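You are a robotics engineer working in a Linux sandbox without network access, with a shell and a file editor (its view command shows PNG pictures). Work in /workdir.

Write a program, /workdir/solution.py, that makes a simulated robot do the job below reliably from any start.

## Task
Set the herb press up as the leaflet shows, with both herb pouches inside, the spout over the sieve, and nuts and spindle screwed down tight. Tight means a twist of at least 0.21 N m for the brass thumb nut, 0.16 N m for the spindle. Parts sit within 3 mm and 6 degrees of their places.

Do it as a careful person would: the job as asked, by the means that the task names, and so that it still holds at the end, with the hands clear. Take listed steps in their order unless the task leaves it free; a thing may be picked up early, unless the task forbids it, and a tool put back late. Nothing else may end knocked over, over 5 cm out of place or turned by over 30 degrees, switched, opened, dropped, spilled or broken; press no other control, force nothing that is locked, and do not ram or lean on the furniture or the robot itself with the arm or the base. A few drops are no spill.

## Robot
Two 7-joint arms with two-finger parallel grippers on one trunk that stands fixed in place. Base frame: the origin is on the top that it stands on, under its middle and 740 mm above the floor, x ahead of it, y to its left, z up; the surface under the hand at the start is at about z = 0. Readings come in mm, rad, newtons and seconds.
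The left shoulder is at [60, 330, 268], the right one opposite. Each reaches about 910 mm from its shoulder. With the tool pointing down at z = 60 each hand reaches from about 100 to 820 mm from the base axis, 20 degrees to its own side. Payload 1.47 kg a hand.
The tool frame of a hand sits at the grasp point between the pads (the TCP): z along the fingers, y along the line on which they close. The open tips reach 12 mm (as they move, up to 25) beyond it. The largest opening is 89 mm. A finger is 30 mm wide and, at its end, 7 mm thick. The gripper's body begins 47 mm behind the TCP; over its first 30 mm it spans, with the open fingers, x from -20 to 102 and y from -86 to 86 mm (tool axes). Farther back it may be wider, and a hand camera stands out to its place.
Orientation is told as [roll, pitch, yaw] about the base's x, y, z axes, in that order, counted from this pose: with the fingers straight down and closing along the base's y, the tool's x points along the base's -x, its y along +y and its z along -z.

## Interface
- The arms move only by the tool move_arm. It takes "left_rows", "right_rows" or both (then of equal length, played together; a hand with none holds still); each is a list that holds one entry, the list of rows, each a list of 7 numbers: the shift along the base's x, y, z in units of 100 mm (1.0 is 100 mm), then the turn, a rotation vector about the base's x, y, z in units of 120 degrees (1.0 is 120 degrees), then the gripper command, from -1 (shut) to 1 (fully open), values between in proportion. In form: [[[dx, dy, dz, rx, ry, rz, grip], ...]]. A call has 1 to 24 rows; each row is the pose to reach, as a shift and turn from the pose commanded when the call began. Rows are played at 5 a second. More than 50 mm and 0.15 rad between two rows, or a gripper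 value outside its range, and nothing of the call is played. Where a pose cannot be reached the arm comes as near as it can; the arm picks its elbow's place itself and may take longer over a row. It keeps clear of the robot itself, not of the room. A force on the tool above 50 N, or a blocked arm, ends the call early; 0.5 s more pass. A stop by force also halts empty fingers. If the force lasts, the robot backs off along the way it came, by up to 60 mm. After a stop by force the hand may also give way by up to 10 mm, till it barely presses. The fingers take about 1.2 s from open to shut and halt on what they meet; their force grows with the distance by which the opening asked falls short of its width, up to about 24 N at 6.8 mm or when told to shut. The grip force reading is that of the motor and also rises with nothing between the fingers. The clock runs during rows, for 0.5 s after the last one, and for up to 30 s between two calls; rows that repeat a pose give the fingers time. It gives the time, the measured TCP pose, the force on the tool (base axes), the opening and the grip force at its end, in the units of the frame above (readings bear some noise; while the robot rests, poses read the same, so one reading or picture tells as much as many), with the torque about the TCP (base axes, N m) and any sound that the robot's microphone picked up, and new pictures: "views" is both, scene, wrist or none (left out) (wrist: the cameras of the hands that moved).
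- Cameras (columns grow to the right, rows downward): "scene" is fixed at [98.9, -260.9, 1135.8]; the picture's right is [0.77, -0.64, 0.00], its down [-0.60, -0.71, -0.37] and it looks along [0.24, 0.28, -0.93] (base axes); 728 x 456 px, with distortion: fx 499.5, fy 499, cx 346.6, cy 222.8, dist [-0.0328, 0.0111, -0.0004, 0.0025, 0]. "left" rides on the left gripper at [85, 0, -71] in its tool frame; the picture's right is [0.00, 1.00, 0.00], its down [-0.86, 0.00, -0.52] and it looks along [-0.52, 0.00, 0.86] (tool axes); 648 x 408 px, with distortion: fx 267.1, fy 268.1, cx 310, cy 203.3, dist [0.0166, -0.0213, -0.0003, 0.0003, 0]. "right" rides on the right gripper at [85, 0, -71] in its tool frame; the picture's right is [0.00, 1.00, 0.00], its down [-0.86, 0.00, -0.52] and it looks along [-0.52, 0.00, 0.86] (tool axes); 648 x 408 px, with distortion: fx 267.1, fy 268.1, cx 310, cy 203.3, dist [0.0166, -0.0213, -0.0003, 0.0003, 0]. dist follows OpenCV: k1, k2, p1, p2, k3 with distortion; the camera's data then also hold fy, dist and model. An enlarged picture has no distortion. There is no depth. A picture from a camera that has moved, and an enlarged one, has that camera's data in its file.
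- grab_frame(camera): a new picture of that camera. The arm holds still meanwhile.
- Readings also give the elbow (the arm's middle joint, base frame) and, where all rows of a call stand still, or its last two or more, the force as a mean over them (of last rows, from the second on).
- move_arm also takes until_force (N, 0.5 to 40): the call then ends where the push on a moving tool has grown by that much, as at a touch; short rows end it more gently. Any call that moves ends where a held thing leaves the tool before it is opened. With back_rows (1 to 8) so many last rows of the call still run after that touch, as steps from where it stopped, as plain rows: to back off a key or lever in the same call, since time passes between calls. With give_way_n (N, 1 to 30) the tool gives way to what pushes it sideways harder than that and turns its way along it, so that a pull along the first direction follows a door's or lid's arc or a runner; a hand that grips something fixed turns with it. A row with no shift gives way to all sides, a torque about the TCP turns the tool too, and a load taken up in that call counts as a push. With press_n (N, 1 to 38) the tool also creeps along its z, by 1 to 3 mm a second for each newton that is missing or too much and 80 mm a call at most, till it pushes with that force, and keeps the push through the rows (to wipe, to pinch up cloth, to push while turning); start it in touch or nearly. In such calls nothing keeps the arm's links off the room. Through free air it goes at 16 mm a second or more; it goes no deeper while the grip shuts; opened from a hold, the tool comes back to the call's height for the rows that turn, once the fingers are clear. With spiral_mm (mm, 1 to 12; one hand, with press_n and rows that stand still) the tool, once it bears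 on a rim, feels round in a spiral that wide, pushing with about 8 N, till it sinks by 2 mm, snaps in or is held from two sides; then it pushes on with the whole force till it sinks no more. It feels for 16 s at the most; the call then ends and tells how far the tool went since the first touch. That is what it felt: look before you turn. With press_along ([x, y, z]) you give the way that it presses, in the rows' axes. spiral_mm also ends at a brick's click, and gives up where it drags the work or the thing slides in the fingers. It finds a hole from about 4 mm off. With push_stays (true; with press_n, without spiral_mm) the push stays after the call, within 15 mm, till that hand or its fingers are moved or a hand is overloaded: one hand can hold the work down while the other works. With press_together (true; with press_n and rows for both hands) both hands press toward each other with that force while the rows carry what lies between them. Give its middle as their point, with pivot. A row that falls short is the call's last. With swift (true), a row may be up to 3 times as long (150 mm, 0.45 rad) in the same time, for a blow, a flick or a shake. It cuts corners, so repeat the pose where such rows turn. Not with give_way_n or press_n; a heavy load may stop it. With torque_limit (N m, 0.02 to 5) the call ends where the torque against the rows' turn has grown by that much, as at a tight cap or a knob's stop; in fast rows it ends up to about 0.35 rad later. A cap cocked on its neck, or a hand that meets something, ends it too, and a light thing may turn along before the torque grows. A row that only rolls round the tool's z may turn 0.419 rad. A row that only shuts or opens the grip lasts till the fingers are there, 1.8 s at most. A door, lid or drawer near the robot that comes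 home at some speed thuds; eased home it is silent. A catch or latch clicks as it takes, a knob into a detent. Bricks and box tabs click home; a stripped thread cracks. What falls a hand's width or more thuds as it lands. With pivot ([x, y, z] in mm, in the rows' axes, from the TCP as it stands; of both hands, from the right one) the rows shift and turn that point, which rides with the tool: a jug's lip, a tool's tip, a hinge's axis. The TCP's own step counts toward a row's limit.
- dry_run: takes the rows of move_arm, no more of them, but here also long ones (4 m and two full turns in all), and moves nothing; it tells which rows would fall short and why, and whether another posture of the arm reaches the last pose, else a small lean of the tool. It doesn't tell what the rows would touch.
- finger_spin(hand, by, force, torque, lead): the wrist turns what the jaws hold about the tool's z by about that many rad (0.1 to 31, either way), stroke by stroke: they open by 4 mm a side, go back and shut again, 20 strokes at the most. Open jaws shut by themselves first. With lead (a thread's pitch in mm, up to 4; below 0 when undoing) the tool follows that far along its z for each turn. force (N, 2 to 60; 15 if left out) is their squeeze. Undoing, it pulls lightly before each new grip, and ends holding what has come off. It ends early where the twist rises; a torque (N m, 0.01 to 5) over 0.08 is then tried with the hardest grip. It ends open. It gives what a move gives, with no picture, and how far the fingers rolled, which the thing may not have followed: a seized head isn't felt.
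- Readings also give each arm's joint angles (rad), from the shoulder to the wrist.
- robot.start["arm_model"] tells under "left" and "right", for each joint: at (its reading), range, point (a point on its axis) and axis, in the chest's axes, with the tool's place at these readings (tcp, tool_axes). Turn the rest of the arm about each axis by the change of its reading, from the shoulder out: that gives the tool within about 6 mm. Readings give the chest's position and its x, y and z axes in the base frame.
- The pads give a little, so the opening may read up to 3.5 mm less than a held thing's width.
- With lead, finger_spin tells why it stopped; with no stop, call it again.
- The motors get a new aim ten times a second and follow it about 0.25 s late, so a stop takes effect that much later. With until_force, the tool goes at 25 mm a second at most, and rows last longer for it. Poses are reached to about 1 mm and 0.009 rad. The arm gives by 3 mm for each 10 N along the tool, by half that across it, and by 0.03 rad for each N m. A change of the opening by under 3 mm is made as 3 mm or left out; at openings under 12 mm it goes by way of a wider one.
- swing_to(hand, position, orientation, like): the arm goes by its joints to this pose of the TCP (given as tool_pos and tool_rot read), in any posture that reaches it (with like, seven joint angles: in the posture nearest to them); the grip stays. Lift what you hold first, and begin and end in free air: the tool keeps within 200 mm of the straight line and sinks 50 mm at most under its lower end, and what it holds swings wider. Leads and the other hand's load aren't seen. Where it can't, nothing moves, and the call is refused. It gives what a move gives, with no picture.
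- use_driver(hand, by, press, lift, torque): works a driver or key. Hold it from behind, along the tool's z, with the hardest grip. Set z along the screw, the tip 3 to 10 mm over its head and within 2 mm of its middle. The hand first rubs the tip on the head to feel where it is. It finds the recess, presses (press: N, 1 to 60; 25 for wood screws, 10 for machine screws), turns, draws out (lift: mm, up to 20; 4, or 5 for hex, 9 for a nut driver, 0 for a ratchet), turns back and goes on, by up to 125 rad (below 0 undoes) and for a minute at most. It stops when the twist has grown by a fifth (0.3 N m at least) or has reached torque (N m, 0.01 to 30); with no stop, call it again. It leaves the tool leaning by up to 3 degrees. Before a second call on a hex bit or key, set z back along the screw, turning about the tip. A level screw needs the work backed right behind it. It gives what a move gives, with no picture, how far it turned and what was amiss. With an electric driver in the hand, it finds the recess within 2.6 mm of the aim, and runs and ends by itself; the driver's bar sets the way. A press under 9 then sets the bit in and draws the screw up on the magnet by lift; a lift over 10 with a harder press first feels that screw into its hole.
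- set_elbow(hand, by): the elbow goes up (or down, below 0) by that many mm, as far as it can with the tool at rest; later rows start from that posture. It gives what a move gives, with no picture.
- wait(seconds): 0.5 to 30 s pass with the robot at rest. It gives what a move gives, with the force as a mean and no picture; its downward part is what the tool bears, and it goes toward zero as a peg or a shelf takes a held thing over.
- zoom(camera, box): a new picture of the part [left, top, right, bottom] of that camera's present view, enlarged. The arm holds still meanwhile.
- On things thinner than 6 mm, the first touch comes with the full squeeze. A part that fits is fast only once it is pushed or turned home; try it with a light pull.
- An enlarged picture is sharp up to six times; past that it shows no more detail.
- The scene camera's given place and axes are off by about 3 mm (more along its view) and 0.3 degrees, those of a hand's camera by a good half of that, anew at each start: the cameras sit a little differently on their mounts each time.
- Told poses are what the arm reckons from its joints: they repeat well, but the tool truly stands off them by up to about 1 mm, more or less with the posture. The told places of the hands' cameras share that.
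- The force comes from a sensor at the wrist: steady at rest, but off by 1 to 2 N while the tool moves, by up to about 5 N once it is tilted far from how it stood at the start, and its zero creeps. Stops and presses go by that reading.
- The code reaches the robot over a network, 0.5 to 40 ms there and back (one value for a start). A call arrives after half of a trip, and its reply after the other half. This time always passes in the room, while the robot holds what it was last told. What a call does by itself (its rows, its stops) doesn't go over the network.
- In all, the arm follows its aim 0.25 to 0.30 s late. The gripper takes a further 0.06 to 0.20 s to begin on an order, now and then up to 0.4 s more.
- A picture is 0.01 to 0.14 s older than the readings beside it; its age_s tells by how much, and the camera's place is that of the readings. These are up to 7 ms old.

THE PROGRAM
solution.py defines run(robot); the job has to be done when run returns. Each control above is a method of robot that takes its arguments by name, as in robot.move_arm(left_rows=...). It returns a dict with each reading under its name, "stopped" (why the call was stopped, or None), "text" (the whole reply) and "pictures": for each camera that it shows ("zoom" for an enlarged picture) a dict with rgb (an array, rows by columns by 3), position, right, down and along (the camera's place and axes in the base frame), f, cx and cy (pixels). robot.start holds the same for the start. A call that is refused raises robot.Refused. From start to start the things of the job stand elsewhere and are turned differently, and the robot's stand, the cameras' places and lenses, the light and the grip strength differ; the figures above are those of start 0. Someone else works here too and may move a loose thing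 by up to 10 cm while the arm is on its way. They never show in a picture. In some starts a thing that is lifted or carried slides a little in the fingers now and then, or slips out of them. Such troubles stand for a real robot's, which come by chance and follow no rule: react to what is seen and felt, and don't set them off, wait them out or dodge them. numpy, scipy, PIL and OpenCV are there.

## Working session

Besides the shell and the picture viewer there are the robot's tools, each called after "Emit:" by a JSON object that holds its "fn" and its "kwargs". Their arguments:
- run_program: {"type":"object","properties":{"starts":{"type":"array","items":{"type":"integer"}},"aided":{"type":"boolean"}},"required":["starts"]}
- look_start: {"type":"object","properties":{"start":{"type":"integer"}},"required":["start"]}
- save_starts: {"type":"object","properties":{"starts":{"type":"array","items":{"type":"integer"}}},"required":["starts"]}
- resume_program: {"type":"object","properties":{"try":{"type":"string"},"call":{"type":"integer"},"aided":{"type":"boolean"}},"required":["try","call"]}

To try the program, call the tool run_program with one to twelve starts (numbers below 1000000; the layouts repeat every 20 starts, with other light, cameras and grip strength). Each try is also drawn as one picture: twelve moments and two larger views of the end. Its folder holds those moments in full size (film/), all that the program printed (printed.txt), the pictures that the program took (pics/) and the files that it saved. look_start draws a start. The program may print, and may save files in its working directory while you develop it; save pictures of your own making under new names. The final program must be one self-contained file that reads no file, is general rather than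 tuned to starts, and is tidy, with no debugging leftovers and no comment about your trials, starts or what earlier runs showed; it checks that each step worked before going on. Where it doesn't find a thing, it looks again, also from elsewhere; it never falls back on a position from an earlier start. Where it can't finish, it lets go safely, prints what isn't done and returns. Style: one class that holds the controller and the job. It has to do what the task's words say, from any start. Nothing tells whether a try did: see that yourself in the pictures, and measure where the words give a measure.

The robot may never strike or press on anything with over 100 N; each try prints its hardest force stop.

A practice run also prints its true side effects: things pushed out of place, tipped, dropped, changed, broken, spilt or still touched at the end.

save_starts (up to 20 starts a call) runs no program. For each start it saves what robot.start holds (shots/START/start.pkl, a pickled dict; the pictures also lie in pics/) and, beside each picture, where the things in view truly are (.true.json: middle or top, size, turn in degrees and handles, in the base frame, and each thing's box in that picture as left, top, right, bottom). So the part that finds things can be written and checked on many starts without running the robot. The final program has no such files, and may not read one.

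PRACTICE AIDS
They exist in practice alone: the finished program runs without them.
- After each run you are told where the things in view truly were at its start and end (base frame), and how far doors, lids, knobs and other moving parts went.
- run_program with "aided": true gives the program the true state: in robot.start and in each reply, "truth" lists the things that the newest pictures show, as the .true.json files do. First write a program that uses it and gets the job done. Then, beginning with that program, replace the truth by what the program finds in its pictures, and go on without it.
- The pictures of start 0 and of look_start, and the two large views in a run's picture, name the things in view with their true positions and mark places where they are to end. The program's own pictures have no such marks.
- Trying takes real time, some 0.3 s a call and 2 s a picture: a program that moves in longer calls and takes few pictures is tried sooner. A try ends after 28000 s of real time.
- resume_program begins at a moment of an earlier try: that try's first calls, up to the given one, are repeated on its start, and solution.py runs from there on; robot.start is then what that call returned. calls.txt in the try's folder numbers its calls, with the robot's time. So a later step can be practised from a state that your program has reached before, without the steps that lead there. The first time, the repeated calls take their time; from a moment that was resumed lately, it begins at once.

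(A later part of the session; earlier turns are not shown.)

```bash
cd /workdir && cat src/20_arm.py src/30_survey.py
```

```text
class HerbPress:
    """Assembles the herb press with whichever arm suits each step."""

    def __init__(self, robot):
        self.robot = robot
        self.reading = robot.start
        self.chains = {hand: self.zero_chain(hand) for hand in HANDS}
        self.grip = {hand: 1.0 for hand in HANDS}
        self.mount = {hand: np.eye(4) for hand in HANDS}
        self.load = {hand: None for hand in HANDS}
        self.aim = {hand: self.tool(hand) for hand in HANDS}
        self.lens = {hand: Rec(seat=np.linalg.inv(self.tool(hand)) @ camera_pose(picture), focal=picture["f"],
                               centre=np.array([picture["cx"], picture["cy"]]),
                               size=np.array(picture["rgb"].shape[1::-1]), offset=np.zeros(3), rows=0.6 * np.eye(7)[3:6])
                     for hand, picture in robot.start["pictures"].items() if hand in HANDS}
        self.places = {}
        self.last_seen = {}
        self.in_press = []
        self.off_centre = set()
        self.propped = set()
        self.blocked = []
        self.held = None
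        self.solids = {"mast": [cylinder(48, (0, 90), x=-5), box((-110, 78), (-26, 26), (70, 125)),
                                cylinder(24, (0, 640), frame=pose(turn([0, -0.253, 0]), [-6, 0, 110])),
                                box((-210, -50), (-90, 90), (690, 900))]}
        self.rng = np.random.default_rng(0)

    # ------------------------------------------------------------------ arm model

    def zero_chain(self, hand):
        """The arm's joint axes, tool and covering balls with all joints at zero."""
        model = self.robot.start["arm_model"][hand]
        points = np.array(model["point"], float) + self.robot.start["chest position"]
        axes = np.array(model["axis"], float)
        axes /= np.linalg.norm(axes, axis=1, keepdims=True)
        tool = pose(Rotation.from_matrix(np.array(model["tool_axes"]).T).as_matrix(),
                    np.add(model["tcp"], self.robot.start["chest position"]))
        for i, angle in enumerate(model["at"]):
            back = turn(-angle * axes[i])
            undo = pose(back, points[i] - back @ points[i])
            points[i:], axes[i:], tool = apply(undo, points[i:]), axes[i:] @ back.T, undo @ tool
        mirror = [1, -1 if hand == "left" else 1, 1]
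        return Rec(points=points, axes=axes, tool=tool, limits=np.array(model["range"], float),
                   balls=points[0] + ARM_BALLS[:, 1:4] * mirror, sense=np.sign(axes[6] @ tool[:3, 2]))

    def links(self, hand, joints):
        """For each row of joint angles the poses of base and links; the last one is the tool's."""
        chain = self.chains[hand]
        poses = np.tile(np.eye(4), (len(joints), 9, 1, 1))
        for i in range(7):
            step = np.tile(np.eye(4), (len(joints), 1, 1))
            step[:, :3, :3] = turn(joints[:, i:i + 1] * chain.axes[i])
            step[:, :3, 3] = chain.points[i] - step[:, :3, :3] @ chain.points[i]
            poses[:, i + 1] = poses[:, i] @ step
        poses[:, 8] = poses[:, 7] @ chain.tool
        return poses

    def solve(self, hand, targets, seeds, keep_swivel=True):
        """Joint angles for tool poses, and which of them are reached well inside the joints' ranges."""
        chain, joints = self.chains[hand], np.array(seeds, float)
        for _ in range(30):
            poses = self.links(hand, joints)
            error = np.hstack([(targets[:, :3, 3] - poses[:, 8, :3, 3]) / 300,
                               turn_between(poses[:, 8, :3, :3], targets[:, :3, :3])])
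            reached = np.abs(error).max(1) < 3e-4
            if reached.all():
                break
            axes = np.einsum("nkij,kj->nki", poses[:, :7, :3, :3], chain.axes)
            points = np.einsum("nkij,kj->nki", poses[:, :7, :3, :3], chain.points) + poses[:, :7, :3, 3]
            rates = np.concatenate([np.cross(axes, poses[:, 8:, :3, 3] - points) / 300, axes], 2)
            if keep_swivel:
                rates[:, 2] = 0
            normal = np.swapaxes(rates, 1, 2) @ rates + 1e-3 * np.eye(6)
            step = (rates @ np.linalg.solve(normal, error[..., None]))[..., 0]
            joints += step / np.maximum(1, np.abs(step).max(1, keepdims=True) / 0.5)
        joints = (joints + np.pi) % (2 * np.pi) - np.pi
        inside = ((joints > chain.limits[:, 0] + 0.07) & (joints < chain.limits[:, 1] - 0.07)).all(1)
        return joints, reached & inside & (joints[:, 3] > 0.62)

    def postures(self, hand, targets, swivels):
        """Elbow-up postures for each tool pose and each angle of the upper arm's roll joint."""
        chain = self.chains[hand]
        targets = np.repeat(targets, len(swivels), 0)
        wrist = targets[:, :3, 3] - 247 * targets[:, :3, 2] - chain.points[0]
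        bearing = np.arctan2(wrist[:, 1], wrist[:, 0])
        heading = np.arctan2(-targets[:, 0, 1], targets[:, 1, 1])
        seeds = np.tile([0, -0.2, 0, 2.0, 0, 1.3, 0], (len(targets), 1))
        seeds[:, 2] = np.tile(swivels, len(targets) // len(swivels))
        seeds[:, 0] = bearing * chain.axes[0, 2] - seeds[:, 2]
        seeds[:, 6] = (bearing - heading) * chain.axes[0, 2] - np.pi
        return self.solve(hand, targets, seeds)

    def ball_centres(self, hand, poses):
        links = poses[:, ARM_BALLS[:, 0].astype(int)]
        return np.einsum("nkij,kj->nki", links[..., :3, :3], self.chains[hand].balls) + links[..., :3, 3]

    def outline(self, hand, joints):
        """Centres and radii of balls that cover arm and hand, for each row of joint angles."""
        poses = self.links(hand, joints)
        centres = HAND_BALLS[:, :3] @ np.swapaxes(poses[:, 8, :3, :3], 1, 2) + poses[:, 8:, :3, 3]
        return (np.concatenate([self.ball_centres(hand, poses), centres], 1),
                np.concatenate([ARM_BALLS[:, 4], HAND_BALLS[:, 3]]))

    def cloud(self, tools, opening, load):
        """Points all over hand and load for each tool pose; those of the finger ends come first."""
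        local = np.vstack(hand_points(round(opening)) + [surface_points(solid, 14) for solid in load or []])
        return local @ np.swapaxes(tools[:, :3, :3], 1, 2) + tools[:, None, :3, 3]

    def clearance(self, hand, joints, opening, load=None, ignore=(), alone=False):
        """For each row of joint angles, how far arm, hand and load stay from all that is known.

        With alone, only the other arm's column and shoulder count, for the rest of it can make way.
        """
        if len(joints) > 200:
            return np.concatenate([self.clearance(hand, part, opening, load, ignore, alone)
                                   for part in np.array_split(joints, len(joints) // 200 + 1)])
        poses = self.links(hand, joints)
        balls, radii = self.ball_centres(hand, poses), ARM_BALLS[:, 4] + ARM_MARGIN
        points = self.cloud(poses[:, 8], opening, load)
        first = sum(map(len, hand_points(round(opening))[:4])) if "bench" in ignore else 0
        least = np.minimum((balls[:, 4:, 2] - radii[4:]).min(1), points[:, first:, 2].min(1))
        for name, solids in self.solids.items():
            for solid in solids if name not in ignore else []:
                least = np.minimum(least, (distance_to(solid, balls[:, 4:]) - radii[4:]).min(1))
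                near = distance_to(solid, poses[:, 8, :3, 3]) < 230
                least[near] = np.minimum(least[near], distance_to(solid, points[near]).min(1))
        if alone:
            centres, sizes = self.chains[OTHER[hand]].points[0] + PARKED_BALLS[:, :3], PARKED_BALLS[:, 3]
        else:
            (centres,), sizes = self.outline(OTHER[hand], self.joints(OTHER[hand])[None])
        return np.min([least, ball_gap(points[:, ::4], 0, balls[:, :9], radii[:9]),
                       ball_gap(balls[:, 17:], radii[17:], balls[:, :7], ARM_BALLS[:7, 4]),
                       ball_gap(balls, radii, centres, sizes + ARM_MARGIN),
                       ball_gap(points[:, ::4], 0, centres, sizes + ARM_MARGIN)], axis=0)

    def rate(self, hand, routes, opening, load=None, ignore=(), alone=False):
        """The best posture for each route (a row of tool poses): its joints all along, its clearance and its cost."""
        routes, count = np.array(routes), len(SWIVELS)
        joints, valid = self.postures(hand, routes[:, 0], SWIVELS)
        index, track = np.nonzero(valid)[0] // count, joints[valid][:, None]
        for step in range(1, routes.shape[1]):
            if len(index):
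                joints, valid = self.solve(hand, routes[index, step], track[:, -1], keep_swivel=False)
                index, track = index[valid], np.concatenate([track, joints[:, None]], 1)[valid]
        if not len(index):
            return []
        gaps = self.clearance(hand, track.reshape(-1, 7), opening, load, ignore, alone).reshape(len(index), -1)
        costs = (np.maximum(0, 1 - gaps / 22) ** 2).max(1) * 12 + (np.maximum(0, 1 - gaps / 45) ** 2).mean(1) * 2
        costs += 0.3 * np.abs(track[:, 0, 2]) + 0.12 * np.abs(track[:, 0] - self.joints(hand)).sum(1)
        spare = np.minimum(track - self.chains[hand].limits[:, 0], self.chains[hand].limits[:, 1] - track)
        costs += 4 * np.maximum(0, 1 - spare / 0.25).max((1, 2))
        costs += self.rng.uniform(0, 0.3, len(costs))
        best = [min(np.nonzero(index == i)[0], key=costs.__getitem__) for i in np.unique(index)]
        options = [Rec(hand=hand, index=index[i], route=routes[index[i]], joints=track[i], gap=gaps[i].min(),
                       cost=costs[i]) for i in best]
        return sorted((option for option in options if option.gap > 2), key=lambda option: option.cost)

    # ------------------------------------------------------------------ motion

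    def call(self, name, **arguments):
        try:
            reply = getattr(self.robot, name)(**arguments)
        except self.robot.Refused as refusal:
            raise RuntimeError(f"{name} was refused: {refusal}") from refusal
        self.trace("  call", name, reply) if reply.get("stopped") else None
        if "t" in reply and "left_tool_pos" in reply:
            self.reading = reply
        return reply

    def joints(self, hand):
        return np.array(self.reading[hand + "_joint angles"], float)

    def tool(self, hand):
        axes = Rotation.from_euler("xyz", self.reading[hand + "_tool_rot"]).as_matrix() @ DOWNWARD
        return pose(axes, self.reading[hand + "_tool_pos"])

    def opening(self, hand):
        return self.reading[hand + "_grip_width"]

    def force(self, hand):
        return np.array(self.reading[hand + "_ft_force"], float)

    def play(self, hand, steps, **options):
        """Play (shift, rotation vector) steps with the present grip. False if something stopped them."""
        rows = [[*map(float, np.divide(shift, 100)), *map(float, np.divide(spin, 2 * np.pi / 3)), self.grip[hand]]
                for shift, spin in steps]
        stopped = self.call("move_arm", **{hand + "_rows": [rows]}, **options)["stopped"]
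        shift, spin = steps[-1]
        aim = pose(turn(spin) @ self.aim[hand][:3, :3], self.aim[hand][:3, 3] + shift)
        astray = np.linalg.norm(aim[:3, 3] - self.tool(hand)[:3, 3]) > 6
        self.aim[hand] = self.tool(hand) if stopped or astray or "press_n" in options else aim
        return not stopped

    def nudge(self, hand, shift, spin=(0, 0, 0), step=25.0, swing=0.12, **options):
        """Move the tool along a straight line, by step mm and swing rad a row if the call has rows enough."""
        shift, spin = np.asarray(shift, float), np.asarray(spin, float)
        count = int(np.ceil(np.clip(max(np.linalg.norm(shift) / step, np.linalg.norm(spin) / swing), 1, 23)))
        shares = [(k + 1) / count for k in range(count)] + [1.0]
        return self.play(hand, [(shift * share, spin * share) for share in shares], **options)

    def wrist(self, hand):
        """How far the wrist has rolled about the tool's z, in the sense that tightens."""
        return self.joints(hand)[6] * self.chains[hand].sense

    def roll(self, hand, angle, pitch=0.0, **options):
        """Roll the tool about its z, following a thread of that pitch. False if something stopped it."""
        half = self.aim[hand][:3, 2] * angle / 2
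        return all(self.nudge(hand, half * pitch / (2 * np.pi), half, swing=0.36, **options) for _ in range(2))

    def glide(self, hand, target, **options):
        """Move the tool straight to a pose that its camera has given. False if it does not get there."""
        aim = shifted(self.aim[hand], self.lens[hand].offset)
        return (self.nudge(hand, target[:3, 3] - aim[:3, 3], turn_between(aim[:3, :3], target[:3, :3]), **options)
                and np.linalg.norm((self.tool(hand) - target)[:3, 3]) < 5)

    def set_opening(self, hand, opening):
        self.grip[hand] = float(np.clip(2 * opening / FULL_OPENING - 1, -1, 1))
        self.nudge(hand, (0, 0, 0))

    def lifted(self, hand, postures, height, unfold=0.0):
        """The postures with the tool brought up to at least that height, where the arm can do so.

        A folded arm also reaches out, by that share of the rise.
        """
        tools = self.links(hand, postures)[:, 8]
        outward = (tools[:, :3, 3] - self.chains[hand].points[0]) * [1, 1, 0]
        outward *= unfold * (postures[:, 3:4] > 2.5) / np.linalg.norm(outward, axis=1, keepdims=True)
        tools[:, :3, 3] += np.maximum(0, height - tools[:, 2, 3:]) * (UP + outward)
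        joints, valid = self.solve(hand, tools, postures)
        return np.where(valid[:, None], joints, postures)

    def find_way(self, hand, goal):
        """Joint-space waypoints to the goal: straight, else over the top, else by a detour."""
        start, opening, load = self.joints(hand), self.opening(hand), self.load[hand]

        def measure(joints):
            """Clearance, height of the lowest point over the travel floor, and where the hand is, seen from above."""
            lowest = self.cloud(self.links(hand, joints)[:, 8], opening, load)[..., 2].min(1)
            return (self.clearance(hand, joints, opening, load), lowest - TRAVEL_FLOOR,
                    self.outline(hand, joints)[0][:, -len(HAND_BALLS):, :2])

        def clear(margin, *stops):
            """Whether the way keeps the margin. Near tight ends it need only widen as the hand moves aside."""
            for first, last in zip(stops, stops[1:]):
                gaps, heights, spots = measure(np.linspace(first, last, int(np.abs(last - first).max() / 0.035) + 2))
                aside = np.linalg.norm(spots[:, None] - end_spots, axis=3).max(2)
                needed = np.maximum(end_gaps + 0.15 * aside, np.minimum(end_gaps + aside, 5)).min(1) - 2
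                if (gaps < np.minimum(needed, margin)).any() or \
                        (heights < np.minimum((end_heights + aside).min(1) - 2, 18)).any():
                    return False
            return True

        end_gaps, end_heights, end_spots = measure(np.array([start, goal]))
        require(end_gaps[1] > 0, f"the {hand} arm has no room where it is to go")
< truncated lines 255-266 >
...                   low[:, 2, 3] = self.tool(hand)[2, 3]
                    vias, valid = self.solve(hand, low, vias)
                    for via in vias[valid]:
                        if clear(margin, start, via, last):
                            return [via, last, goal]
                if not clear(margin, start, first):
                    continue
                if not detours and clear(margin, first, last):
                    return [first, last, goal]
                vias = (first + last) / 2 + self.rng.normal(size=(detours + 1, 7)) * [.4, .4, .4, .4, .2, .3, .6]
                vias = np.clip(vias, limits[:, 0] + 0.12, limits[:, 1] - 0.12)
                vias = vias[self.clearance(hand, vias, opening, load) > margin]
                for via in sorted(vias, key=lambda q: np.abs(2 * q - first - last).sum())[:detours // 8]:
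                    if clear(margin, first, via, last):
                        return [first, via, last, goal]
        raise RuntimeError(f"the {hand} arm finds no clear way")

    def carry(self, hand, joints):
        """Follow the way to a near posture at a gentle pace, so that a load that slips is not flung."""
        def steps(count):
            tools = self.links(hand, np.linspace(self.joints(hand), joints, count + 1))[:, 8]
            return np.stack([(tools - self.aim[hand])[:, :3, 3], turn_between(self.aim[hand][:3, :3], tools[:, :3, :3])], 1)

        count = int(np.ceil((np.linalg.norm(np.diff(steps(20), axis=0), axis=2) * 20 / [24, 0.13]).max()))
        if count > 18:
            self.carry(hand, (self.joints(hand) + joints) / 2)
            return self.carry(hand, joints)
        if not self.play(hand, steps(count)[1:]):
            raise RuntimeError(f"the {hand} arm was {self.reading['stopped']}")

    def travel(self, hand, goal):
        """Swing to a posture along a checked way."""
        for waypoint in self.find_way(hand, goal):
            start = self.joints(hand)
            change = np.abs(waypoint - start)
            count = int(np.ceil(max(change[:6].max() / 0.7, change[6] / 2.0))) if change.max() > 0.01 else 0
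            for k in range(count):
                joints = start + (waypoint - start) * (k + 1) / count
                if self.load[hand]:
                    self.carry(hand, joints)
                    if np.abs(self.joints(hand) - joints).max() < 0.08:
                        continue
                tool = self.links(hand, joints[None])[0, 8]
                angles = Rotation.from_matrix(tool[:3, :3] @ DOWNWARD).as_euler("xyz")
                stopped = self.call("swing_to", hand=hand, position=tool[:3, 3].tolist(),
                                    orientation=angles.tolist(), like=joints.tolist())["stopped"]
                self.aim[hand] = self.tool(hand) if stopped else tool
                require(not stopped, f"the {hand} arm was {stopped}")

    def make_way(self, hand, postures):
        """Park the other arm clear of the hand's way through these postures, unless it is clear already."""
        other, stops = OTHER[hand], np.vstack([self.joints(hand), postures])
        way = np.vstack([np.linspace(start, end, 6) for route in (stops, self.lifted(hand, stops, 290))
                         for start, end in zip(route, route[1:])])
        centres, radii = self.outline(hand, way)
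        swivel, tilt, bearing, bend = self.rng.uniform((-1.4, -0.8, -1.6, 0.9), (1.4, 0.4, 1.0, 2.4), (500, 4)).T
        now = self.joints(other)
        joints = np.column_stack([bearing - swivel, tilt, swivel, bend, 0 * tilt, np.pi - tilt - bend, now[6] + 0 * tilt])
        joints = np.vstack([now, joints[self.clearance(other, joints, self.opening(other)) > 22]])
        balls, sizes = self.outline(other, joints)
        gaps = np.min([ball_gap(balls[:, 4:], sizes[4:], some, radii) for some in centres], axis=0)
        costs = 12 * np.abs(joints - now).sum(1) - np.minimum(gaps, 110) + 0.3 * np.maximum(0, 300 - balls[:, -2, 2])
        for i in np.argsort(costs)[:8] if gaps[0] < 70 else ():
            try:
                return self.travel(other, joints[i])
            except RuntimeError:
                continue

    def go(self, hand, postures):
        """Clear the way for all the postures and swing to the first."""
        self.make_way(hand, postures)
        self.travel(hand, postures[0])

    # ------------------------------------------------------------------ looking

    def note(self, name, place):
        self.places[name], self.last_seen[name] = place, apply(place, SHAPES[kind_of(name)].middle)
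        self.solids[name] = placed(place, SHAPES[kind_of(name)].solids)

    def forget(self, name):
        self.places.pop(name, None)
        self.solids.pop(name, None)
        self.propped.discard(name)

    def screens(self, *but):
        """All known solids but those of the named things."""
        return [solid for name, solids in self.solids.items() if name not in but for solid in solids]

    def unexplained(self, shot, name, error=np.eye(4)):
        """The shot without the edges of all known things but the named one."""
        return without_edges(shot, [(SHAPES[kind_of(other)], error @ place)
                                    for other, place in self.places.items() if other != name])

    def learn_seat(self, hand, camera):
        """A camera's told place is its seat on the tool plus a steady offset from the tool's reading: tell them apart."""
        lens, tool = self.lens[hand], self.tool(hand)
        lens.rows = np.vstack([lens.rows, np.hstack([tool[:3, :3], np.eye(3), (camera - tool)[:3, 3:]])])
        lens.seat[:3, 3], lens.offset = np.linalg.lstsq(lens.rows[:, :6], lens.rows[:, 6], rcond=None)[0].reshape(2, 3)

    def snap(self, hand, window):
        """A shot of that window of the hand camera's view."""
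        picture = self.call("zoom", camera=hand, box=[round(float(v)) for v in window])["pictures"]["zoom"]
        shot = make_shot(picture, self.mount[hand])
        self.learn_seat(hand, shot.told)
        shot.hand, shot.tool = hand, shot.told @ np.linalg.inv(self.lens[hand].seat)
        shot.screens = placed(shot.tool, hand_solids(self.opening(hand))[:-2])
        self.keep("snap", shot, picture)
        return shot

    def look(self, hand, points, margin=14):
        """A shot that is filled by the points, with a margin in mm."""
        lens = self.lens[hand]
        view = Rec(camera=self.tool(hand) @ lens.seat, focal=lens.focal, centre=lens.centre)
        pixels = project(view, (points[:, None] + margin * np.vstack([np.eye(3), -np.eye(3)])).reshape(-1, 3))
        low, high = pixels.min(0).clip(0, lens.size), pixels.max(0).clip(0, lens.size)
        finest = lens.focal / np.linalg.norm(points.mean(0) - view.camera[:3, 3]) / 3.5     # 3.5 pixels a mm
        size = lens.size * np.clip(((high - low) / lens.size).max(), min(max(finest, 0.25), 1), 1)
        corner = ((low + high - size) / 2).clip(0, lens.size - size)
        return self.snap(hand, [*corner, *(corner + size)])

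    def overview(self, hand, y, near, jitter=0.0):
        """Two wide shots from high above, of the bench near the robot or of its far part."""
        x, z, pitch = (320, 350, 0.55) if near else (360, 380, 0.0)
        origin = np.array([x, y, z]) + jitter * self.rng.uniform(-1, 1, 3) * [1, 1, 0]
        routes = [[pose(yawed(a) @ turn([0, pitch, 0]) @ DOWNWARD, origin)] for a in np.linspace(-0.45, 0.45, 7)]
        self.solids["anything"] = [box((100, 700), (-700, 700), (0, 165))]
        options = self.rate(hand, routes, self.opening(hand), alone=True)
        try:
            require(options, "no posture")
            self.go(hand, options[0].joints)
        except RuntimeError:
            return []
        finally:
            del self.solids["anything"]
        width, height = self.lens[hand].size
        return [self.snap(hand, [left * width, 0, (left + 0.57) * width, 0.64 * height]) for left in (0, 0.43)]

    def overviews(self, jitter=0.0):
        sides = {"right": -230, "left": self.places["frame"][1, 3] + 270}
        return [shot for near in (False, True) for hand in sides for shot in self.overview(hand, sides[hand], near, jitter)]

    def find(self, shots, names, least=0.5, lost=None, around=None):
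        """Find the named things in the shots, the surest first. Gives the names that are still missing.

        Things of the lost kind may have tumbled. In shots from around a spot, they may also lie on other things.
        """
        for name in names:
            self.forget(name)
        screens = self.screens() + [cylinder(68, (0, 90), *chain.points[0, :2]) for chain in self.chains.values()]
        bench = grid((380, 720, 0), 3) + [380, 40, 0]
        block = bench[distance_to(self.solids["block"][0], bench) < 1] if "block" in self.solids else bench[:0]
        for solid in screens:
            bench = bench[distance_to(solid, bench + 5 * UP) > 7]
        found = [sighting for kind in dict.fromkeys(map(kind_of, names))
                 for rests, spots in ((SHAPES[kind].rests[:None if kind == lost else 1], bench), (SHAPES[kind].perches, block))
                 for rest in rests for shot in shots for sighting in sightings(shot, kind, rest, spots, screens)]
        if around is not None:
            for shot in shots:
                shot.wiped = self.unexplained(shot, names[0])
            found = [confirmed(shots, sighting, screens) for sighting in surest(found, 10)]
            if all(sighting.score < 0.7 for sighting in found):
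                found += [confirmed(shots, start, screens) for start in propped_sightings(shots, lost, around, screens)]
            self.trace("   propped", [(apply(f.place, SHAPES[f.kind].middle).round(), round(np.degrees(lean(f.place))), round(float(f.score), 2), f.propped) for f in sorted(found, key=lambda f: -f.score)[:3]])
        missing = list(names)
        while found := [s for s in found if s.score > least and s.kind in map(kind_of, missing)]:
            best = max(found, key=lambda sighting: sighting.score)
            name = next(name for name in missing if kind_of(name) == best.kind)
            self.note(name, best.place)
            if best.propped:
                self.propped.add(name)
            self.trace("found", name, self.last_seen[name], round(np.degrees(lean(best.place))), round(best.score, 2))
            missing.remove(name)
            found = [s for s in found if s is not best and not overlaps(s, best.kind, best.place)]
        return missing

    def find_fixture(self, shots, kind):
        """Find the leaflet or the block, which stand to the right of the press. False if no shot shows it."""
        shape, screens, results = SHAPES[kind], self.screens(kind), []
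        guess = apply(self.places["frame"], FIXTURES[kind].near)
        for shot in shots:
            if in_view(shot, guess[None]).all():
                place = search(shot, shape, [pose(yawed(a), guess) for a in np.arange(-0.14, 0.15, 0.02)],
                               FIXTURES[kind].reach, 3, screens)
                place = fit([shot], shape, place, (4, 4, 0.5, 0.002, 0.002, 0.03), screens)
                score, share = judge(shot, shape, place, screens)
                results.append((score * min(1, 2 * share), place))
        score, place = max(results, key=lambda result: result[0], default=(0, None))
        if score > 0.5:
            self.trace("found", kind, place[:3, 3], round(score, 2))
            self.note(kind, place)
        return score > 0.5

    def calibrate(self, hand):
        """Learn the camera's seat on the hand from shots of the frame with the wrist rolled three ways."""
        frame, shape, screens = self.places["frame"], SHAPES["frame"], self.screens("frame")
        routes = [[frame @ pose(yawed(a) @ DOWNWARD, (-15, 0, 250))] for a in np.arange(0, 6.2, 0.8)]
        options = self.rate(hand, routes, self.opening(hand), alone=True)
        require(options, f"the {hand} arm cannot reach the press")
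        joints, shots = options[0].joints[0].copy(), []
        for roll in np.array([2.1, 0, -2.1]) * np.copysign(1, self.joints(hand)[6]):
            joints[6] = roll
            self.go(hand, joints[None])
            shots.append(self.look(hand, apply(frame, shape.bounds[shape.bounds[:, 2] < 70]), 4))
        guesses = [shifted(frame, z * UP) for z in np.arange(-9, 10, 1.5)]
        seen = [fit([shot], shape, search(shot, shape, guesses, (12, 12, 0), 1.5, screens),
                    (3, 3, 3, 0.01, 0.01, 0.02), screens) for shot in shots]
        rates = np.vstack([np.hstack([np.eye(3)[:, :2], -shot.camera[:3, :3]]) for shot in shots])
        x, y, *offset = np.linalg.lstsq(rates, np.concatenate([place[:3, 3] for place in seen]), rcond=None)[0]
        frame = pose(yawed(np.mean([heading(place) for place in seen])), (x, y, 0))
        for shot in shots:
            shot.camera = shot.camera @ pose(np.eye(3), offset)
        for _ in range(2):
            frame = fit(shots, shape, frame, (3, 3, 0.2, 0.002, 0.002, 0.01), screens, (2, 2, 2, 0.005, 0.005, 0.005))
        scores = [judge(shot, shape, frame, screens)[0] for shot in shots]
        self.trace("calibrated", hand, frame[:3, 3], turn_between(np.eye(3), frame[:3, :3]) * 57.3, np.round(scores, 2))
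        [self.keep("calib", shot, [("frame", frame)]) for shot in shots]
        require(np.mean(scores) > 0.6, f"the {hand} camera does not make out the frame")
        self.mount[hand] = np.linalg.inv(shots[0].told) @ shots[0].camera
        self.trace("mount", self.mount[hand][:3, 3], turn_between(np.eye(3), self.mount[hand][:3, :3]) * 57.3)
        self.note("frame", pose(yawed(heading(frame)), frame[:3, 3] * [1, 1, 0]))

    def survey(self):
        """Find the press and what stands round it, calibrate both cameras on it, and find the parts."""
        shots = []
        self.solids["room"] = [box((-2000, 2000), (480, 1200), (0, 2000))]
        for hand, y in (("right", -230), ("right", -60), ("left", 200)):
            shots += self.overview(hand, y, near=False)
            if not self.find(shots[-2:], ["frame"], 0.55):
                break
        require("frame" in self.places, "the press frame was not found")
        self.solids["room"] = placed(self.places["frame"], ROOM)
        shots += self.overview("right", -230, near=True)
        for near in (False, True):
            shots += self.overview("left", self.places["frame"][1, 3] + 270, near)
        for kind in FIXTURES:
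            found = self.find_fixture(shots, kind) or self.find_fixture(self.overviews(60), kind)
            require(found, f"the {kind} was not found")
        for hand in HANDS:
            self.persist(self.calibrate, hand)
        for shot in shots:
            shot.camera = shot.told @ self.mount[shot.hand]
        self.find_fixture(shots, "block")
        if self.find(shots, list(STEPS)):
            self.find(shots + self.overviews(70), list(STEPS))
```

```bash
cd /workdir && cat dev/mkfinal.py build.sh dev/lint.py; ls dev; ls runs | tail -5; cat dev/t_drop.py
```

```text
import glob,re,sys
s=''.join(open(f).read() for f in sorted(glob.glob('/workdir/src/*.py')))
s='\n'.join(l for l in s.split('\n') if not re.search(r'self\.(trace|keep|probe)\(',l))
s=re.sub(r'\n{4,}','\n\n\n',s).rstrip()+'\n'
open(sys.argv[1] if len(sys.argv)>1 else '/workdir/solution.py','w').write(s)
#!/bin/bash
cd /workdir; cat src/*.py dev/tail_common.py dev/$1.py > solution.py; python -c "import solution"
python dev/lint.py solution.py
# undefined globals, unknown self.attributes, unused functions
import ast,sys,builtins,symtable,re
src=open(sys.argv[1]).read(); top=symtable.symtable(src,'s','exec')
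defined={s.get_name() for s in top.get_symbols() if s.is_assigned() or s.is_imported() or s.is_namespace()}|set(dir(builtins))
def walk(t):
    for s in t.get_symbols():
        if s.is_global() and s.is_referenced() and s.get_name() not in defined: print('UNDEFINED',s.get_name(),'in',t.get_name())
    for c in t.get_children(): walk(c)
walk(top)
have=set(re.findall(r'def (\w+)\(self',src))|set(re.findall(r'self\.(\w+)(?:\[\w+\])?(?:, self\.\S+)* = ',src))|set(re.findall(r'HerbPress\.(\w+)=',src))
for a in sorted(set(re.findall(r'self\.(\w+)',src))-have): print('NO ATTRIBUTE',a)
main=src.split('# ---- dev only')[0]
for f in re.findall(r'def (\w+)\(',main)+re.findall(r'^([A-Z_]+) =',main,re.M):
    if len(re.findall(r'\b'+f+r'\b',main))<2 and f!='__init__': print('UNUSED',f)
for i,l in enumerate(main.split('\n')):
    if len(l)>124 and 'self.trace' not in l and len(sys.argv)>2: print('LONG',i+1,len(l))
a.png
an1.py
an10.py
an11.py
an12.py
an13.py
an14.py
an15.py
an16.py
an17.py
an18.py
an19.py
an2.py
an20.py
an21.py
an22.py
an23.py
an24.py
an25.py
an26.py
an27.py
an28.py
an29.py
an3.py
an30.py
an31.py
an32.py
an33.py
an34.py
an35.py
an36.py
an4.py
an5.py
an6.py
an7.py
an8.py
an9.py
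b.png
base0.py
both.sh
c.png
callno.py
d.png
data.py
ed.py
errs.sh
ev_survey.py
fake.py
fr_set.py
frs
geo.py
geo1.py
geo2.py
geo3.py
geo4.py
geo5.py
geo6.py
geo7.py
geo8.py
lay.py
lg.sh
lint.py
ly_ev.py
ly_set.py
lying.pkl
mkfinal.py
ml.pkl
mont.py
mr.pkl
multi.py
ovl.py
pc1.py
pc2.py
pc3.py
pc4.py
pics.py
places0.pkl
places1.pkl
places11.pkl
places12.pkl
places16.pkl
places17.pkl
places2.pkl
places3.pkl
places4.pkl
places6.pkl
places8.pkl
places9.pkl
po.pkl
po_set.py
pouch.pkl
pr.pkl
pr1.py
pr2.py
pr3.py
pr4.py
pr5.py
pr6.py
pr_set.py
refine.py
room.py
sc0.png
sc12.png
sc16.png
sc4.png
sc8.png
se_024.pkl
se_026.pkl
se_ev.py
se_set.py
show.py
sp1.py
sp2.py
sp3.py
sp4.py
sp5.py
spin.pkl
spin_set.py
st.py
t_bias.py
t_drop.py
t_flip.py
t_flip2.py
t_job.py
t_nudge.py
t_plan.py
t_plan2.py
t_plan3.py
t_plan4.py
t_pouch.py
t_rec.py
t_right.py
t_survey.py
t_tip.py
t_x.py
tail_common.py
tri.py
vz.py
033_start107
033_start108
033_start109
033_start110
033_start111
WORD=dict(nut='thumb')
PROB=dict(beaker=(.15,0),sieve=(.15,0),pan=(.15,.2),disc=(.6,0),sleeve=(.15,0),pouch=(.3,0),plunger=(.4,0),crossbar=(.15,.3),nut=(.5,0),spindle=(.4,.3))
def report(self,name,h,how):
    self.call('wait',seconds=2)
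    k=kind_of(name); T={str(t['centre']):t for c in (h,'scene') for t in self.call('grab_frame',camera=c).get('truth',[]) if WORD.get(k,k) in t['name']}
    self.trace('DROP',name,how,[(np.round(np.array(t['centre'])-self.places['frame'][:3,3]),t.get('tilt')) for t in T.values()])
    raise RuntimeError('test drop')
_line_up=HerbPress.line_up
def line_up(self,way):
    name=self.held.name; R=self.test_rng
    if way.step.base=='frame' and name in self.to_drop:
        self.to_drop.remove(name); h=way.hand
        for _ in range(30):
            d=np.array([*R.uniform(-38,38,2),R.uniform(0,25)])
            if np.hypot(*d[:2])>12 and self.clearance(h,self.solve(h,np.array([shifted(self.tool(h),d*k) for k in (.5,1)]),np.tile(self.joints(h),(2,1)))[0],self.opening(h)+8,self.load[h]).min()>5: break
        else: d=np.zeros(3)
        self.nudge(h,d); self.set_opening(h,self.opening(h)+8); report(self,name,h,d.round())
    return _line_up(self,way)
HerbPress.line_up=line_up
_carry=HerbPress.carry
def carry(self,hand,joints):
    name=self.held and self.held.name
    if name in self.to_lose and self.test_rng.random()<.6:
        self.to_lose.remove(name); _carry(self,hand,self.joints(hand)+(joints-self.joints(hand))*self.test_rng.uniform(.2,.9))
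        p=self.tool(hand)[:3,3]; self.set_opening(hand,self.opening(hand)+8); report(self,name,hand,('way',(p-self.places['frame'][:3,3]).round()))
    return _carry(self,hand,joints)
HerbPress.carry=carry
def arm(self,R):
    self.test_rng=R; u={n:R.random() for n in STEPS}
    self.to_drop=[n for n in STEPS if u[n]<PROB[kind_of(n)][0]]; self.to_lose=[n for n in STEPS if 0<u[n]-PROB[kind_of(n)][0]<PROB[kind_of(n)][1]]
    self.trace('will drop',self.to_drop,self.to_lose)
def run(robot):
    import builtins; pr=builtins.print; out=['']
    globals()['print']=lambda *a: out.append(' '.join(map(str,a)))
    R=np.random.default_rng(int(sum(p['rgb'].sum() for p in robot.start.get('pictures',{}).values()))+int(time.time())*(robot.start['t']>1))
    try:
        if robot.start['t']>1:
            self=resumed(robot); self.propped=set(); arm(self,R)
            for name,step in STEPS.items():
                if name in self.in_press: continue
                self.trace('STEP',name); self.persist(self.install,name,tries=8)
                if step.thread: self.persist(self.tighten,name)
        else:
            self=HerbPress(robot); arm(self,R); self.run()
    except Exception as e: out.append(traceback.format_exc()[-300:])
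    dump('kept',KEPT); pr(out[-1][-300:],round(time.time()-T0))
```

```bash
cd /workdir && for f in src/*.py; do awk -v f=$f 'length($0)>120 && $0 !~ /self\.(trace|keep|probe)\(/ {print f":"NR": "$0}' $f; done; sed -n 250,270p src/20_arm.py; cat dev/ed.py
```

```text
src/00_head.py:80:     return np.linalg.norm((first - second)[:3, 3]) < 15 and np.linalg.norm(turn_between(first[:3, :3], second[:3, :3])) < 0.45
src/00_head.py:117:     squares = (first ** 2).sum(-1)[..., None] + (second ** 2).sum(-1)[..., None, :] - 2 * first @ np.swapaxes(second, -1, -2)
src/10_vision.py:61:     colour = np.log(cv2.GaussianBlur(rgb, (0, 0), 0.8) + 10) @ np.float32([[1 / 3, 1, 0], [1 / 3, -1, 1], [1 / 3, 0, -1]])
src/10_vision.py:70:     areas = [(-2 * colour[..., 0] - 0.9).clip(0, 1), cv2.GaussianBlur((np.sqrt(power) / 0.12).clip(0, 1) * sharp, (0, 0), 1.2)]
src/10_vision.py:198:                 rates.append(np.hstack([world, np.cross(edges[0] - middle, world), -push, -np.cross(local, push)])[found])
src/12_shapes.py:2:     """The place of a thing that rests on the bench, rolled and then tipped by the tilt, with its middle over the origin."""
src/12_shapes.py:58:         [ring(52.1, 68.9), ring(48.4, 68.9), ring(47.2, 64.9), *(rectangle((-110, 55), (-88, 88), z) for z in (2.3, 12)),
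src/12_shapes.py:61:         sides=[cylinder(radius, zs, y=y) for y in (POST_Y, -POST_Y) for radius, zs in ((8, (30, 165)), (3.8, (167, 188)))],
src/12_shapes.py:73:         [cylinder(22, (0, 36), bore=19.3), cylinder(20, (0, 2.5))], [ring(22, 36), ring(19.3, 36), ring(22, 2), ring(20.6, 0)],
src/12_shapes.py:99:         [ring(12.1, 16), *(ring(radius, z, y=y) for radius, y in ((6.35, 0), (4.5, POST_Y), (4.5, -POST_Y)) for z in (0, 16)),
src/12_shapes.py:108:         [SHANK, cylinder(21.3, (71.5, 86.5)), *LOBES], [ring(23.4, 86.5, lobes=2.2), ring(23.6, 71.2, lobes=2.2)] + 2 * [ring(5.3, 1)],
src/12_shapes.py:119:     [ring(23, 86.55, lobes=2.4), ring(23, 71.15, lobes=2.4), ring(4.1, 0.15), *(ring(5.9, 4 + 3.97 * k) for k in range(16))],
src/12_shapes.py:145:     """The spots where the picture has the colour and some edges of this kind of thing resting so, the likeliest first."""
src/12_shapes.py:157:             lines = 4 * sample(cv2.GaussianBlur(shot.areas[1], (0, 0), 3), project(shot, around + spots[:, None])).mean(1)
src/12_shapes.py:199:     wiped, solids = np.ones(shot.size[::-1], np.float32), [solid for shape, place in things for solid in placed(place, shape.solids)]
src/12_shapes.py:206:     return Rec(**{**vars(shot), "field": functools.cache(lambda spread: cv2.GaussianBlur(field, (0, 0), max(spread, 0.1)))})
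src/12_shapes.py:210:     """Maps of the height round the centre, 2 mm to a pixel: of the flat solids, with the tall ones, with those on top."""
src/12_shapes.py:221:     """Rough places near the centre where the views show this kind of thing lying at any angle on or against the screens."""
src/12_shapes.py:228:         heights = [(sample(relief, (spots[:, None] + outline)[..., :2] / 2 + 110) - outline[:, 2]).max(1) for relief in maps]
src/12_shapes.py:241:                 cells.setdefault(cell, []).append(Rec(kind=kind, place=shifted(place, shifts[best]), score=scores[best], propped=True))
src/14_steps.py:22: WAISTS = {"beaker": ((18, 44), (9, 44), (27, 44)), "sieve": ((15, 46.8), (11.5, 46.8)), "disc": ((4.5, 49), (1, 49), (7, 49)),
src/14_steps.py:60:                 @ at(0, 0, 0, side), width=width, cost=1.5 + abs(roll)) for roll in rolls for side in (np.pi / 2, -np.pi / 2)]
src/14_steps.py:96:     return [[grasp for grasp in grasps if grasp.width == width][:10] for width in dict.fromkeys(g.width for g in grasps)]
src/20_arm.py:14:                                size=np.array(picture["rgb"].shape[1::-1]), offset=np.zeros(3), rows=0.6 * np.eye(7)[3:6])
src/20_arm.py:287:             return np.stack([(tools - self.aim[hand])[:, :3, 3], turn_between(self.aim[hand][:3, :3], tools[:, :3, :3])], 1)
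src/20_arm.py:323:         joints = np.column_stack([bearing - swivel, tilt, swivel, bend, 0 * tilt, np.pi - tilt - bend, now[6] + 0 * tilt])
src/30_survey.py:23:         """A camera's told place is its seat on the tool plus a steady offset from the tool's reading: tell them apart."""
src/30_survey.py:68:         return [shot for near in (False, True) for hand in sides for shot in self.overview(hand, sides[hand], near, jitter)]
src/30_survey.py:83:                  for rests, spots in ((SHAPES[kind].rests[:None if kind == lost else 1], bench), (SHAPES[kind].perches, block))
src/40_sight.py:18:         seen, score = self.sight(shot, base, [known], 3.5 if base == "frame" else 7, (1.5, 1.5, 0.7, 0.002, 0.002, 0.01),
src/40_sight.py:96:         self.note(name, shifted(self.seat_of(name), shifts[(edge_score(shot, rim, shifts, 0.2) - 1.5 * rough).argmax()]))
src/40_sight.py:111:         seen, score = self.sight(shot, name, [seat @ at(0, 0, z, a) for z in heights for a in rolls], reach, spread, screens)
src/40_sight.py:134:         """Bring whichever hand suits to where its camera sees a spot from above, best from that bearing. Gives the hand."""
src/40_sight.py:168:             plain, marked = sorted((place, turned_over(shape, place)), key=lambda face: apply(face, shape.marks)[0, :, 2].mean())
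src/50_job.py:22:         leave = [(48 - heights.min()) * UP, np.array([-45, 0, rise])] if perched else [rise * UP]     # away from the leaflet
src/50_job.py:30:             (option.grasp, option.twist), option.rise, option.leave, option.spare = ways[option.index], rise, leave, spare
src/50_job.py:42:         routes = [[shifted(base @ seat @ grasp.tool, lift) for lift in (wait + [step.aside, 0, 0], wait, step.drop * UP)]
src/50_job.py:48:             option.cost += 3 * abs(option.joints[0, 6] * self.chains[hand].sense + 2.5) if step.thread else 0     # a wrist wound back
src/50_job.py:73:         worth = np.minimum(room, 110) - 0.12 * np.linalg.norm(spots - frame, axis=1) + self.rng.uniform(0, 10, len(spots))
src/50_job.py:83:         seats = [at(*spot) @ twist @ rest @ roll for spot in self.free_spots(name) for twist in twists(8) for roll in rolls]
src/50_job.py:169:         place = pose(turn(turn_between(np.eye(3), off[:3, :3]) * [0, 1, 0]), off[:3, 3] * [1, 0, 1]) @ np.linalg.inv(way.grasp.tool)
src/50_job.py:237:         for extra in (1.5, HOLDS[kind].release) if kind == "pouch" else (HOLDS[kind].release,):     # it is to fall straight
src/50_job.py:259:         """Put the held part on a free spot, or the upright spindle in the block's hole, else back where it came from."""
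src/50_job.py:309:         """Touch a flat part lightly at a spot with the shut fingers and slide it. Gives the hand, or None if it is not there."""
src/50_job.py:311:         routes = [[pose(yawed(a) @ DOWNWARD, (*spot[:2], z)) for z in (205, top + 7 + tip_reach(0))] for a in np.arange(0, 6.2, 0.4)]
src/50_job.py:334:         """Slide a part that no grasp suits into the open, or the disc to the pan's middle. It then has to be found anew."""
src/50_job.py:381:                     if np.hypot(*off[:2, 3]) < tolerance and lean(off) < 0.07 and (name != "pan" or abs(heading(off)) < 0.06):
src/50_job.py:419:         ways = [way for hand in HANDS for way in self.rate(hand, routes, hold.width + 14, ignore=self.in_press, alone=True)]
src/50_job.py:449:             stopped = self.call("finger_spin", hand=hand, by=16, force=20, torque=thread.torque, lead=thread.pitch)["stopped"]
                    return False
            return True

        end_gaps, end_heights, end_spots = measure(np.array([start, goal]))
        require(end_gaps[1] > 0, f"the {hand} arm has no room where it is to go")
        if clear(18, start, goal):
            return [goal]
        limits = self.chains[hand].limits
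        for margin, detours in ((18, 0), (18, 40), (10, 0), (6, 120)):
            for unfold, height in itertools.product((0, 1.2), (140, 190, 240, 290, 350, 420)):
                first, last = self.lifted(hand, np.array([start, goal]), height, unfold)
                if not clear(margin, last, goal):
                    continue
                if load and not detours:        # a load stays low for as long as it can
                    vias = start + np.outer((0.7, 0.5, 0.3), last - start)
                    low = self.links(hand, vias)[:, 8]
                    low[:, 2, 3] = self.tool(hand)[2, 3]
                    vias, valid = self.solve(hand, low, vias)
                    for via in vias[valid]:
                        if clear(margin, start, via, last):
                            return [via, last, goal]
def edit(p,*pairs):
    p='/workdir/'+p; s=open(p).read()
    for a,b in pairs:
        if isinstance(a,tuple):
            i=s.index(a[0]); j=s.index(a[1],i) if a[1] else len(s); s=s[:i]+b+s[j:]
        else:
            assert s.count(a)==1,(p,a,s.count(a)); s=s.replace(a,b)
    open(p,'w').write(s)
```

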